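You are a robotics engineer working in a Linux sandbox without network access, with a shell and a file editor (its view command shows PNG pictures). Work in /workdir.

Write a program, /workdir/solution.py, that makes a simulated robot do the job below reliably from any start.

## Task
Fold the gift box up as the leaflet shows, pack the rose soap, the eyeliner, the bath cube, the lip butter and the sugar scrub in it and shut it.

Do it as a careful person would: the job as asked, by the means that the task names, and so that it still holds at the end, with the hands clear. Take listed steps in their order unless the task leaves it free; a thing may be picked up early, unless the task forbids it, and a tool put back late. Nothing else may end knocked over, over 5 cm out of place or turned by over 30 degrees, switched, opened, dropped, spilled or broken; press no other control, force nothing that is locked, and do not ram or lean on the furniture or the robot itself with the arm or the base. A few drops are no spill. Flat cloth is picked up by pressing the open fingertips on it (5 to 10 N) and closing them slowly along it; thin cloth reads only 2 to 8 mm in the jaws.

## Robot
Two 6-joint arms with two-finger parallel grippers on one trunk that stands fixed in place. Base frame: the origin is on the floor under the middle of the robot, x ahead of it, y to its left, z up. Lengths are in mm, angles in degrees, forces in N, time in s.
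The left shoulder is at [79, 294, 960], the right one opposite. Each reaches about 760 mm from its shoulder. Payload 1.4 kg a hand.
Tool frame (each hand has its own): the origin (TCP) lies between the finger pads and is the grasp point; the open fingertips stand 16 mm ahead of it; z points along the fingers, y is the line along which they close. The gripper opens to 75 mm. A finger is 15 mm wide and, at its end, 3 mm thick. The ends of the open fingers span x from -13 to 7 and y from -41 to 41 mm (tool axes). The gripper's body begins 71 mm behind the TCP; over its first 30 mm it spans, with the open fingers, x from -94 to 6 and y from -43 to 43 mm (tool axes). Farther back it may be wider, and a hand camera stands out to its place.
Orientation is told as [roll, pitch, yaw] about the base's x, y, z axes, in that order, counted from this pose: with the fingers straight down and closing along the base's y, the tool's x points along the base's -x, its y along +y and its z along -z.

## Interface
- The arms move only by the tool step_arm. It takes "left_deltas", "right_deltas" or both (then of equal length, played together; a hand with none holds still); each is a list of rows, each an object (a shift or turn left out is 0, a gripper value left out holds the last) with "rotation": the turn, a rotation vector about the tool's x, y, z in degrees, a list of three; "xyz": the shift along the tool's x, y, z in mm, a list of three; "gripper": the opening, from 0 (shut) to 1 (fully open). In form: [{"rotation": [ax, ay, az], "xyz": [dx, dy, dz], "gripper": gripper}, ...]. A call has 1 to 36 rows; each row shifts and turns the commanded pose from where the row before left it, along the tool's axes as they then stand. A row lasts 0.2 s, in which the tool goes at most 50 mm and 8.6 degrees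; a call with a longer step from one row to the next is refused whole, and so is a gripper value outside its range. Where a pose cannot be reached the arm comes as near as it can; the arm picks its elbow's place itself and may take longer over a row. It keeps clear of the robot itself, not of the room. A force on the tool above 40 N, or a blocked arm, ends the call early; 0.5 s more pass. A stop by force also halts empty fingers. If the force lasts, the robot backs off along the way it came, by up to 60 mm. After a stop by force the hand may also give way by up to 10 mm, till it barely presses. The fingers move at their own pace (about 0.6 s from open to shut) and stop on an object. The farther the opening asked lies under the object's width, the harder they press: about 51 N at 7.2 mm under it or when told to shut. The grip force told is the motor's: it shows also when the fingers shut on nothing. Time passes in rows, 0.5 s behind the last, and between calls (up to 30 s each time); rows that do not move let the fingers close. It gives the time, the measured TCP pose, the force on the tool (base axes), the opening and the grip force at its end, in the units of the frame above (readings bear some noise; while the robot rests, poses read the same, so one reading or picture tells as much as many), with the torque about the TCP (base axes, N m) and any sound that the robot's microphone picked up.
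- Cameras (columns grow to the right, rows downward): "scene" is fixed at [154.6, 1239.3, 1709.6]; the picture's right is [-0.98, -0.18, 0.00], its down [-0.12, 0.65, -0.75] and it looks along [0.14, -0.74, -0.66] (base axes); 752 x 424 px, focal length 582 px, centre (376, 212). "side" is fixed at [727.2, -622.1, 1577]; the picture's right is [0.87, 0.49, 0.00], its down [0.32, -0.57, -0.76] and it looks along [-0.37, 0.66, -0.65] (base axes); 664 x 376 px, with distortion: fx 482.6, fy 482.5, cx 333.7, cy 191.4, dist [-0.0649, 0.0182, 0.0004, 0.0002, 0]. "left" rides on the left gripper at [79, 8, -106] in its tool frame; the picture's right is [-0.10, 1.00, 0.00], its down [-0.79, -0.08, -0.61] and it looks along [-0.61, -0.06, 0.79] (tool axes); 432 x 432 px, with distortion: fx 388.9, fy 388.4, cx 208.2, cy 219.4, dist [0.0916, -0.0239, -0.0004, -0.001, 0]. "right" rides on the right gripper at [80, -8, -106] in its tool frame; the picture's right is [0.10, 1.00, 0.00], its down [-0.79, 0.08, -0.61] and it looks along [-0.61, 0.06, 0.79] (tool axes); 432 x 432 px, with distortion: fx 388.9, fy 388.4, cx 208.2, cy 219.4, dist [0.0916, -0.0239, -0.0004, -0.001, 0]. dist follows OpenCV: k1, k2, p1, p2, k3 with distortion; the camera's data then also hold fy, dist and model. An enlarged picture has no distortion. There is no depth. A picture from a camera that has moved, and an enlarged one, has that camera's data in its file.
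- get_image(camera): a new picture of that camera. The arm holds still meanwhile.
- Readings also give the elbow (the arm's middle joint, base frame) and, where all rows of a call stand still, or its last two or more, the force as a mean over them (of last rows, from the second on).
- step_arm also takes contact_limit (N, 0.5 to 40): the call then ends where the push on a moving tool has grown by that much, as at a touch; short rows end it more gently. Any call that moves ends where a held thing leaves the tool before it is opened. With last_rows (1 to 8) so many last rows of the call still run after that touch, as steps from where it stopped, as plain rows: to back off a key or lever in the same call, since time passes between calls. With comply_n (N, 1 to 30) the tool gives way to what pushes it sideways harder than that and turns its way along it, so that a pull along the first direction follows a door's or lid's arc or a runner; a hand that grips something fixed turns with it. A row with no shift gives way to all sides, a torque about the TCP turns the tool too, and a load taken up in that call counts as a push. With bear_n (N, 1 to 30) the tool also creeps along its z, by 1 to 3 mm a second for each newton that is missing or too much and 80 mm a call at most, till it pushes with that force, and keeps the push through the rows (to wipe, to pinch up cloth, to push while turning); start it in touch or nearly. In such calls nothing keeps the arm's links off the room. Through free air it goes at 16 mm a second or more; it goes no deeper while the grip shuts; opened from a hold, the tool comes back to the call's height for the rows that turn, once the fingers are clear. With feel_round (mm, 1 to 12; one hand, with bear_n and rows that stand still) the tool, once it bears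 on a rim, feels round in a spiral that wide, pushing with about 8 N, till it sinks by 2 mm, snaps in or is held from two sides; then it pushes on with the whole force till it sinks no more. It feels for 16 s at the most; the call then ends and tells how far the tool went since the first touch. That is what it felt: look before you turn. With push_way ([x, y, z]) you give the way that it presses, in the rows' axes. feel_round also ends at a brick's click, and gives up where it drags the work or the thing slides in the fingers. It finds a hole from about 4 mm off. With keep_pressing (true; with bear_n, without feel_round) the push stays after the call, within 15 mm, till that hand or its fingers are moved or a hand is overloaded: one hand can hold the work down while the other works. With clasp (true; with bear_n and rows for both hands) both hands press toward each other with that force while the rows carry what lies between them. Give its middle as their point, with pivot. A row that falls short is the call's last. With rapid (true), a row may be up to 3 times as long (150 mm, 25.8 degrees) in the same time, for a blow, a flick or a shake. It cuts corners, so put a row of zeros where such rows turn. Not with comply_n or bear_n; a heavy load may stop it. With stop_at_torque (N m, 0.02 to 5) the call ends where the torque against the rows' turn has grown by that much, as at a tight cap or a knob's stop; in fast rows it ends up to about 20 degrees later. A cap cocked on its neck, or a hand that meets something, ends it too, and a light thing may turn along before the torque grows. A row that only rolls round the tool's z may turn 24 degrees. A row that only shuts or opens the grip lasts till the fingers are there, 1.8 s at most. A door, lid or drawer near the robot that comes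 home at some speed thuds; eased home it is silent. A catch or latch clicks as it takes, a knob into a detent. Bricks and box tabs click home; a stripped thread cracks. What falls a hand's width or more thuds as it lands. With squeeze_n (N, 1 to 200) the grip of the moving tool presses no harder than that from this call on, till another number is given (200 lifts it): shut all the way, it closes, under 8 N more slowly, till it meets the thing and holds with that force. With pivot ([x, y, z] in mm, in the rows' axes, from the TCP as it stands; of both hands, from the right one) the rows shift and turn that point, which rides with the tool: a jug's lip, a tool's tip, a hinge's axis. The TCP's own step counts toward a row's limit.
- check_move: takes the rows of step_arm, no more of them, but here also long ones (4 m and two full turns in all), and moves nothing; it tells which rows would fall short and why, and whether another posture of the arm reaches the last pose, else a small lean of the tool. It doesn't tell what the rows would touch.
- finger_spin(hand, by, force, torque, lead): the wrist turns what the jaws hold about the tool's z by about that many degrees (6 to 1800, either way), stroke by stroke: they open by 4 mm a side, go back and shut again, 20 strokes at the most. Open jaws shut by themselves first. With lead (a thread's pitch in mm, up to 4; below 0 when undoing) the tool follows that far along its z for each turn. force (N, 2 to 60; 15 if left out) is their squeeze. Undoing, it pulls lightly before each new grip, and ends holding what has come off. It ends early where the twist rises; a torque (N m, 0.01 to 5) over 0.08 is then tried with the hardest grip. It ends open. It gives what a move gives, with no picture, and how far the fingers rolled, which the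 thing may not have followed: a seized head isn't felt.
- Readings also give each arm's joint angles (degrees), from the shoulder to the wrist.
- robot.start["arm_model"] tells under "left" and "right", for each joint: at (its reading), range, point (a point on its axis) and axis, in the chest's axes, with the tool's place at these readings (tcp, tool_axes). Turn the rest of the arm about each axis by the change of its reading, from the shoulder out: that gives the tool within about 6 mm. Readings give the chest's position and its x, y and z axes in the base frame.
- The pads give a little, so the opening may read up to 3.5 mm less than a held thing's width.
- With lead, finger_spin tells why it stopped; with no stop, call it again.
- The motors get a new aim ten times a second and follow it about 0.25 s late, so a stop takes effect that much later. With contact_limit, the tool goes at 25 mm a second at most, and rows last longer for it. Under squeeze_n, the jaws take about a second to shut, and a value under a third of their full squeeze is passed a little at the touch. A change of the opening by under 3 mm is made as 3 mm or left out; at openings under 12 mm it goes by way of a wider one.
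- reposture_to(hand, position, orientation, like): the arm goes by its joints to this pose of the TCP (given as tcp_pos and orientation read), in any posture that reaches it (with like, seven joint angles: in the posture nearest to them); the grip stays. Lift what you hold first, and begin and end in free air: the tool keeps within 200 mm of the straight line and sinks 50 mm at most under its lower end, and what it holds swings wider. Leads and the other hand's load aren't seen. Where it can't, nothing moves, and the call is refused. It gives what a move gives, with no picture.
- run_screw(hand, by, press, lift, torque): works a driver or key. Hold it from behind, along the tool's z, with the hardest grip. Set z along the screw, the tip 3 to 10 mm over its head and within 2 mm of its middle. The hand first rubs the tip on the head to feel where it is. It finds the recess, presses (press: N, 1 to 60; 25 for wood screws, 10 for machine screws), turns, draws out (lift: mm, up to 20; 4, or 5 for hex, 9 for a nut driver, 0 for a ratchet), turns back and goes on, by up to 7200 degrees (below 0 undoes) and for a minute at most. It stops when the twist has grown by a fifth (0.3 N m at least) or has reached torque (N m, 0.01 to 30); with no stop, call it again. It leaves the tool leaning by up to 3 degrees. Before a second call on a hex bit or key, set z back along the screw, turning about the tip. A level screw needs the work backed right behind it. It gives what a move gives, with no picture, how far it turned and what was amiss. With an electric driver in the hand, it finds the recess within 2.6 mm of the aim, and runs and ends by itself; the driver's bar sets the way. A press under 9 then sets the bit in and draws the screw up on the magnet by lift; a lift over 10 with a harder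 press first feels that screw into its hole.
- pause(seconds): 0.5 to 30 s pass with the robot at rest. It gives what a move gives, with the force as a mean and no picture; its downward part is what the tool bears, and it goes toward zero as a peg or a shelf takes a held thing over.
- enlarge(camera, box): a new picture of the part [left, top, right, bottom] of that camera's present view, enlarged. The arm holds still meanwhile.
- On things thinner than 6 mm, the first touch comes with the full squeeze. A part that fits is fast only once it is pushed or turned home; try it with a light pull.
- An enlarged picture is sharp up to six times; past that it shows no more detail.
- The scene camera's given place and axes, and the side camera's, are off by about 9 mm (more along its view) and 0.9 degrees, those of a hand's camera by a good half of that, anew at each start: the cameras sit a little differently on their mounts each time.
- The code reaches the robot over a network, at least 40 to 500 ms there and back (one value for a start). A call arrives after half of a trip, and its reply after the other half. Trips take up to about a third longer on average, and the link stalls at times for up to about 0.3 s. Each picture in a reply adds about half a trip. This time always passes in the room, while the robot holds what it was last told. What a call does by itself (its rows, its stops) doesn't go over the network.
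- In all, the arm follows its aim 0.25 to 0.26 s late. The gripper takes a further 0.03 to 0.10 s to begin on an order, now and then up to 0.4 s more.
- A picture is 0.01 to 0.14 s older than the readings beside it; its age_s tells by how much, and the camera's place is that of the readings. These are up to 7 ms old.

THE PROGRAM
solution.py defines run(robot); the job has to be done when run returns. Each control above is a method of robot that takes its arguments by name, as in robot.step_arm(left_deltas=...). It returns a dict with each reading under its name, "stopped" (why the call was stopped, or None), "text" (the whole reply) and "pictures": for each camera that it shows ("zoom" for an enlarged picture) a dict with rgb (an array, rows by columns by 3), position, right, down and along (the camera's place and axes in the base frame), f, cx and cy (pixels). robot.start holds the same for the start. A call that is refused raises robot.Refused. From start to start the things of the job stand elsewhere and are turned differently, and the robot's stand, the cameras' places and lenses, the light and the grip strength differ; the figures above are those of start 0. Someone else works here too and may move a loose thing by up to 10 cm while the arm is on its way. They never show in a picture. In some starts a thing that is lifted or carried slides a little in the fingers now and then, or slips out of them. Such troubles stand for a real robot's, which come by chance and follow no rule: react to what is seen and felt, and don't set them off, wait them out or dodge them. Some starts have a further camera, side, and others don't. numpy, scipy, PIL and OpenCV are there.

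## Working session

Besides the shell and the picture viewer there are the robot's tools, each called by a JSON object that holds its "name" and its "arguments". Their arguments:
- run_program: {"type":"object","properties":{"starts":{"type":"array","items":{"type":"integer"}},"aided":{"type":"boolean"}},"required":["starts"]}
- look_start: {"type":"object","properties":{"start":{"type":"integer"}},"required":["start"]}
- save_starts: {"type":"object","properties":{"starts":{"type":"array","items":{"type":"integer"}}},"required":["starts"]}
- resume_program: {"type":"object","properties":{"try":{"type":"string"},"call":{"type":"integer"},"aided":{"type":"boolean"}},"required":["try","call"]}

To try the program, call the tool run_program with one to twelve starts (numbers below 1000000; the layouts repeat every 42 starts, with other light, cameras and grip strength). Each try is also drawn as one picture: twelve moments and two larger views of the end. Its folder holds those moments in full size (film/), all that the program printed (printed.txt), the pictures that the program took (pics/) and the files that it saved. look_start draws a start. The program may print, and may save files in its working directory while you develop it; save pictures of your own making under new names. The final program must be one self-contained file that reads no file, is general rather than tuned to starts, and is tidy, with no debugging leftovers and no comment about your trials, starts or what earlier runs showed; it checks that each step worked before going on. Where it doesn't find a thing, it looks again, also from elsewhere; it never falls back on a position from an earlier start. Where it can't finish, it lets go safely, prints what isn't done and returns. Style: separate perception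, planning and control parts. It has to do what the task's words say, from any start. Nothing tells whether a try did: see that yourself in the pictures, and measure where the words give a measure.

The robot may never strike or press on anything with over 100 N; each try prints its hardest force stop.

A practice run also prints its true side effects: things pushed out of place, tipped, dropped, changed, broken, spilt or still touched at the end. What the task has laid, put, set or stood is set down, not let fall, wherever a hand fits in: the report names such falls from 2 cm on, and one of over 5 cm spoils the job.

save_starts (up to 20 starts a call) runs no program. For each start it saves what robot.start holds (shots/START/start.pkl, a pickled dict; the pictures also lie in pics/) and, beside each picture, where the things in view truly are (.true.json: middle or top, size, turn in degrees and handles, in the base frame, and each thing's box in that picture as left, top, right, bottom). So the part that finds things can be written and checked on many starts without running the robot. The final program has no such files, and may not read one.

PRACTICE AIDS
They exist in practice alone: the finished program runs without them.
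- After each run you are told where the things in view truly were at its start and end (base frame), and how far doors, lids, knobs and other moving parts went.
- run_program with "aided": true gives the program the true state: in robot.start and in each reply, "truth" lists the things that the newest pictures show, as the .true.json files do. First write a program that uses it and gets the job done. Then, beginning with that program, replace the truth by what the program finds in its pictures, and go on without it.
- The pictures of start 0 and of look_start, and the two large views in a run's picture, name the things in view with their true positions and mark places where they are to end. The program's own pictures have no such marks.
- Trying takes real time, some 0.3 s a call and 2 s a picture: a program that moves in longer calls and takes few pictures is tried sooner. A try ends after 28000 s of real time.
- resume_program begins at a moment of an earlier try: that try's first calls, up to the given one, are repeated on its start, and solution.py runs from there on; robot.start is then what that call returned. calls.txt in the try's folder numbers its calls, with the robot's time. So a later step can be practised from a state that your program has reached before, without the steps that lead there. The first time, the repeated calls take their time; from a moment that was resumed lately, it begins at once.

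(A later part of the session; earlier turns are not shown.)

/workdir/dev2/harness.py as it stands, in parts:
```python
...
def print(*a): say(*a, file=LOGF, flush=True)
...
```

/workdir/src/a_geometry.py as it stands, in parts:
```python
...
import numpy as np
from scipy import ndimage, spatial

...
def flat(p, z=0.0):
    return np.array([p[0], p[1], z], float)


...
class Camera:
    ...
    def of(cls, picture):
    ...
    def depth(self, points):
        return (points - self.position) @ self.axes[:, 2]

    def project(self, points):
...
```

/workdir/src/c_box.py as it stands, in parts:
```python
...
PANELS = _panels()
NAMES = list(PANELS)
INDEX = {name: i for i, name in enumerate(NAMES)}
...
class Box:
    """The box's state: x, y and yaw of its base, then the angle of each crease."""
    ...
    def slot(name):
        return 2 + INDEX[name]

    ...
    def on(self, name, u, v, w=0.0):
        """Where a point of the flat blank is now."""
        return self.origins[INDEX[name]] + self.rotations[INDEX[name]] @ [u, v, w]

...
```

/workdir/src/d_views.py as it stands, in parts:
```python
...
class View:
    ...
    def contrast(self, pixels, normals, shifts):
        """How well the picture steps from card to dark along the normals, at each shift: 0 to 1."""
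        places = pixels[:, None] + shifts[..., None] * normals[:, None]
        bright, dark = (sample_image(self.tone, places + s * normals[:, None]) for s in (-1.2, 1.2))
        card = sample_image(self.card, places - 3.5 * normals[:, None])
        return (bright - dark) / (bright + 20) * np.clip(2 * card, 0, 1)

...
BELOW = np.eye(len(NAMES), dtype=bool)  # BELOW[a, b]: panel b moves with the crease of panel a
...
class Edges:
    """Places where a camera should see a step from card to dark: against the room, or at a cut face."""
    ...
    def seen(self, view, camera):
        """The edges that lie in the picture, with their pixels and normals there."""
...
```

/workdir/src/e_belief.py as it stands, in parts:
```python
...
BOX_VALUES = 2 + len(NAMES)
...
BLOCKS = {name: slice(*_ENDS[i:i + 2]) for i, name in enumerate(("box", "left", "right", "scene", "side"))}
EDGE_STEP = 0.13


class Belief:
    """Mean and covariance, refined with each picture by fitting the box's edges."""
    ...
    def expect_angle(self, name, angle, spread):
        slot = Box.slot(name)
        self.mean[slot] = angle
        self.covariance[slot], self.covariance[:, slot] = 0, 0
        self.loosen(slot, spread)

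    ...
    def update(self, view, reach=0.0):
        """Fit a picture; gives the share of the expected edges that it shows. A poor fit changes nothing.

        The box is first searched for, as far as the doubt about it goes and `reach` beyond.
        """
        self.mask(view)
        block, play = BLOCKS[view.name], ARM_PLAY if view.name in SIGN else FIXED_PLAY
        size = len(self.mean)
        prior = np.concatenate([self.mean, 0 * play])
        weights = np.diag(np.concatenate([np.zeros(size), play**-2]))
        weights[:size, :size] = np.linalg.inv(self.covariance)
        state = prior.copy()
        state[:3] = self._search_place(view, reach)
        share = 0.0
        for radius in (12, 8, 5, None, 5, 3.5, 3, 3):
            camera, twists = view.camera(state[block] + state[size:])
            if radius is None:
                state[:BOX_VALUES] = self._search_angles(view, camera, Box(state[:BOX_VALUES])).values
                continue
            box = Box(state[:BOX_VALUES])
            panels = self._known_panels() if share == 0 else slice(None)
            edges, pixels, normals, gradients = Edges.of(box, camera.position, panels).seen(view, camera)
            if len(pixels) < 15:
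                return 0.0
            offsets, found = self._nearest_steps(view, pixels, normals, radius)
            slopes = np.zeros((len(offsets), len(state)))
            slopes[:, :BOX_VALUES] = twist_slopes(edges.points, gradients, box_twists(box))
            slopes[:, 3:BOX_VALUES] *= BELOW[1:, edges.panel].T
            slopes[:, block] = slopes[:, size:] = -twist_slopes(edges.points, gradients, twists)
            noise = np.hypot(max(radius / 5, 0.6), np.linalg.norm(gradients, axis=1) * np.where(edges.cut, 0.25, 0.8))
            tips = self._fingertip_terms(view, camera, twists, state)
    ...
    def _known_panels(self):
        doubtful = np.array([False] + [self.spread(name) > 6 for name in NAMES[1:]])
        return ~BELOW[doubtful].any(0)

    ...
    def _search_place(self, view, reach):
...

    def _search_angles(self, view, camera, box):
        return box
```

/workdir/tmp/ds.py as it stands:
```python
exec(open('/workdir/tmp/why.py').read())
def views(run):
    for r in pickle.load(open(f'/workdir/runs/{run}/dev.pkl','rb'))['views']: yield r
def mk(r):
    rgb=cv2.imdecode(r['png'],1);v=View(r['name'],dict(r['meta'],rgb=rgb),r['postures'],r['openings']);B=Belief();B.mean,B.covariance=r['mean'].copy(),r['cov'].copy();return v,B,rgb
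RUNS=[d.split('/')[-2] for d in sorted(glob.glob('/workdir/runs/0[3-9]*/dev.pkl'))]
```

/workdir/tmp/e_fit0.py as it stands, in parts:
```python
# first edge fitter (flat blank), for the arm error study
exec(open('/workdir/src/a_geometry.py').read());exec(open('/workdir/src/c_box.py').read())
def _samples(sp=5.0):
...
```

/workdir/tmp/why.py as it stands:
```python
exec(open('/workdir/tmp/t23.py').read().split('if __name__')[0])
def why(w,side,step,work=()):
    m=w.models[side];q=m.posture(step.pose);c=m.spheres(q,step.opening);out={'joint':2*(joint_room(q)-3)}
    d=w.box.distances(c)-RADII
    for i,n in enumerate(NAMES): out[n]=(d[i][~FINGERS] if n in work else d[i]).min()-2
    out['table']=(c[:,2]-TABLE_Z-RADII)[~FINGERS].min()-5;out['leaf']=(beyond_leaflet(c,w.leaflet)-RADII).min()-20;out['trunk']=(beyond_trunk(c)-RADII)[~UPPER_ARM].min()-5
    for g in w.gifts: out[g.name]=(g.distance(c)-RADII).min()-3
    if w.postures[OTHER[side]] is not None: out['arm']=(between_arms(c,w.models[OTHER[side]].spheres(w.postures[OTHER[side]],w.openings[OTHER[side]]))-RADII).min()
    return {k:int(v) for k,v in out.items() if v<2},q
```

```bash
cd /workdir; python3 - <<'E'
p='src/e_belief.py';s=open(p).read()
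a=s.index('    def _search_angles')
s=s[:a]+'''    def _search_angles(self, view, camera, box):
        """Try each crease that is in doubt, or that the picture doesn't bear out, through its range.

        Gives the angles at which the picture clearly shows them.
        """
        found = {}
        for name in NAMES[1:]:
            panels, spread = BELOW[INDEX[name]], self.spread(name)
            present = edge_support(view, camera, box, panels)
            if spread <= DOUBT and present > -2:
                continue
            local = (box.corners(np.array(NAMES)[panels]) - box.on(name, *PANELS[name].hinge)) @ box.rotations[INDEX[name]]
            step = np.degrees(2.5 / np.hypot(local @ flat(PANELS[name].outward), local[:, 2]).max())
            angles = np.arange(0, WIDEST.get(name, 125), step)
            scores = np.array([edge_support(view, camera, bent, panels) + area_support(view, camera, bent)
                               for bent in (box.bent({name: angle}) for angle in angles)])
            scores -= np.minimum(((angles - box[name]) / (spread + 3))**2, 3 if spread > DOUBT else 7)
            best = angles[scores.argmax()]
            lead = scores.max() - scores[np.abs(angles - best) > 4 * step].max()
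            if (lead > 1.5 and edge_support(view, camera, box.bent({name: best}), panels) > 2.5
                    and (spread > DOUBT or abs(best - box[name]) > step) and name != "top"):
                found[name], box = best, box.bent({name: best})
        return found


def edge_support(view, camera, box, panels):
    """How many more of the edges of some panels a picture shows than it lacks."""
    edges, pixels, normals, gradients = Edges.of(box, camera.position, panels).seen(view, camera)
    shifts = np.outer(0.7 + 1.5 * np.linalg.norm(gradients, axis=1), np.linspace(-1, 1, 7))
    steps = view.contrast(pixels, normals, shifts).max(1)
    return np.sum((np.clip(steps / (2 * EDGE_STEP), 0, 1) - 0.55) * np.where(edges.cut, 1, 0.6))


def area_support(view, camera, box):
    """How well the box covers what has the colour of card, and nothing else."""
    covered = np.zeros_like(view.card)
    for name in NAMES:
        corners = box.corners([name])
        if camera.depth(corners).min() > 10:
            cv2.fillConvexPoly(covered, camera.project(corners).astype(np.int32), 1)
    return np.sum(covered * view.free * (view.card - 0.35)) * (camera.depth(box.centre) / camera.focal[0])**2 / 120
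'''
s=s.replace('EDGE_STEP = 0.13\n','EDGE_STEP = 0.13\nDOUBT = 6.0\nWIDEST = {"front": 100, "top": 95, "back": 95, "lid": 96}\n')
a=s.index('        size = len(self.mean)\n');b=s.index('            if len(pixels) < 15:')
s=s[:a]+'''        size, known = len(self.mean), copy.deepcopy(self)
        state = np.concatenate([self.mean, 0 * play])
        state[:3] = self._search_place(view, reach)
        share = 0.0
        for radius in (12, 8, 5, None, 5, 3.5, 3, 3):
            camera, twists = view.camera(state[block] + state[size:])
            box = Box(state[:BOX_VALUES])
            if radius is None:
                for name, angle in self._search_angles(view, camera, box).items():
                    known.expect_angle(name, angle, DOUBT - 1)
                    state[Box.slot(name)] = angle
                continue
            prior = np.concatenate([known.mean, 0 * play])
            weights = linalg.block_diag(np.linalg.inv(known.covariance), np.diag(play**-2))
            edges, pixels, normals, gradients = Edges.of(box, camera.position, known.sure_panels()).seen(view, camera)
'''+s[b:]
s=s.replace('_known_panels','sure_panels').replace('self.spread(name) > 6','self.spread(name) > DOUBT')
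open(p,'w').write(s)
p='src/a_geometry.py';s=open(p).read();s=s.replace('import ndimage, spatial','import linalg, ndimage, spatial');open(p,'w').write(s)
E
cat > tmp/t39.py <<'E'
exec(open('/workdir/tmp/ds.py').read())
from multiprocessing import Pool
def case(run,r,prev,rng):
    T={n:t['now'] for n,t in r['truth'].items() if 'now' in t and t['call']==r['call']}
    ch=[n for n in T if abs(T[n]-prev.get(n,0))>8 and n!='top'];v,B,rgb=mk(r)
    for n in ch: B.expect_angle(n,T[n]+rng.choice([-1,1])*rng.uniform(8,35),20)
    return T,ch,v,B,rgb
def one(run):
    out=[];prev={};rng=np.random.default_rng(0)
    for i,r in enumerate(views(run)):
        if i==0: prev={n:Box(r['mean'][:16])[n] for n in NAMES[1:]}
        T,ch,v,B,_=case(run,r,prev,rng);prev.update(T)
        if r['call']<20: continue
        t=time.time();sh=B.update(v);t=time.time()-t
        for n in T: out.append((run,r['call'],n,n in ch,T[n],B.box[n]-T[n],B.spread(n),sh,t))
    return out
if __name__=='__main__':
    R=sum(Pool(2).map(one,[r for r in RUNS if r>'034'],1),[]);C=[r for r in R if r[3]]
    print(len(C),'resolved',sum(r[6]<6 for r in C),'err',np.percentile([abs(r[5]) for r in C if r[6]<6],(50,80,95)),'time',np.percentile([r[8] for r in R],(50,95)))
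    for r in R:
        if r[6]>6 or abs(r[5])>5: print(r[0][:3]+r[0][9:],r[1],r[2],'*'*r[3],'%.0f %+.0f s%.1f %.2f'%r[4:8],end=' | ')
E
time python3 tmp/t39.py
```

```text
multiprocessing.pool.RemoteTraceback: 
"""
Traceback (most recent call last):
  File "/workdir/tmp/t39.py", line 11, in one
    if i==0: prev={n:Box(r['mean'][:16])[n] for n in NAMES[1:]}
                     ~~~~~~~~~~~~~~~~~~~^^^
  File "/workdir/src/c_box.py", line 99, in __getitem__
    return self.values[self.slot(name)]
           ~~~~~~~~~~~^^^^^^^^^^^^^^^^^
IndexError: index 16 is out of bounds for axis 0 with size 16
"""

The above exception was the direct cause of the following exception:

Traceback (most recent call last):
  File "/workdir/tmp/t39.py", line 18, in <module>
    R=sum(Pool(2).map(one,[r for r in RUNS if r>'034'],1),[]);C=[r for r in R if r[3]]
          ~~~~~~~~~~~^^^^^^^^^^^^^^^^^^^^^^^^^^^^^^^^^^^^
IndexError: index 16 is out of bounds for axis 0 with size 16

real	0m0.579s
user	0m0.793s
sys	0m0.086s
```

```bash
cd /workdir; ls; wc -l src/*.py dev2/*.py
```

```text
dev
dev2
pics
runs
shots
solution.py
src
start0
tmp
   200 src/a_geometry.py
   169 src/b_robot.py
   211 src/c_box.py
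   198 src/d_views.py
   224 src/e_belief.py
    78 src/f_things.py
   156 src/g_paths.py
   191 src/h_folds.py
   145 src/i_pairs.py
   177 src/j_lid.py
   161 src/k_hands.py
    89 src/m_job.py
    90 dev2/common.py
   102 dev2/harness.py
     9 dev2/mk.py
    21 dev2/x1.py
    22 dev2/x10.py
     5 dev2/x2.py
    31 dev2/x3.py
    10 dev2/x4.py
    11 dev2/x5.py
    14 dev2/x6.py
    34 dev2/x7.py
    16 dev2/x8.py
     8 dev2/x9.py
  2372 total
```

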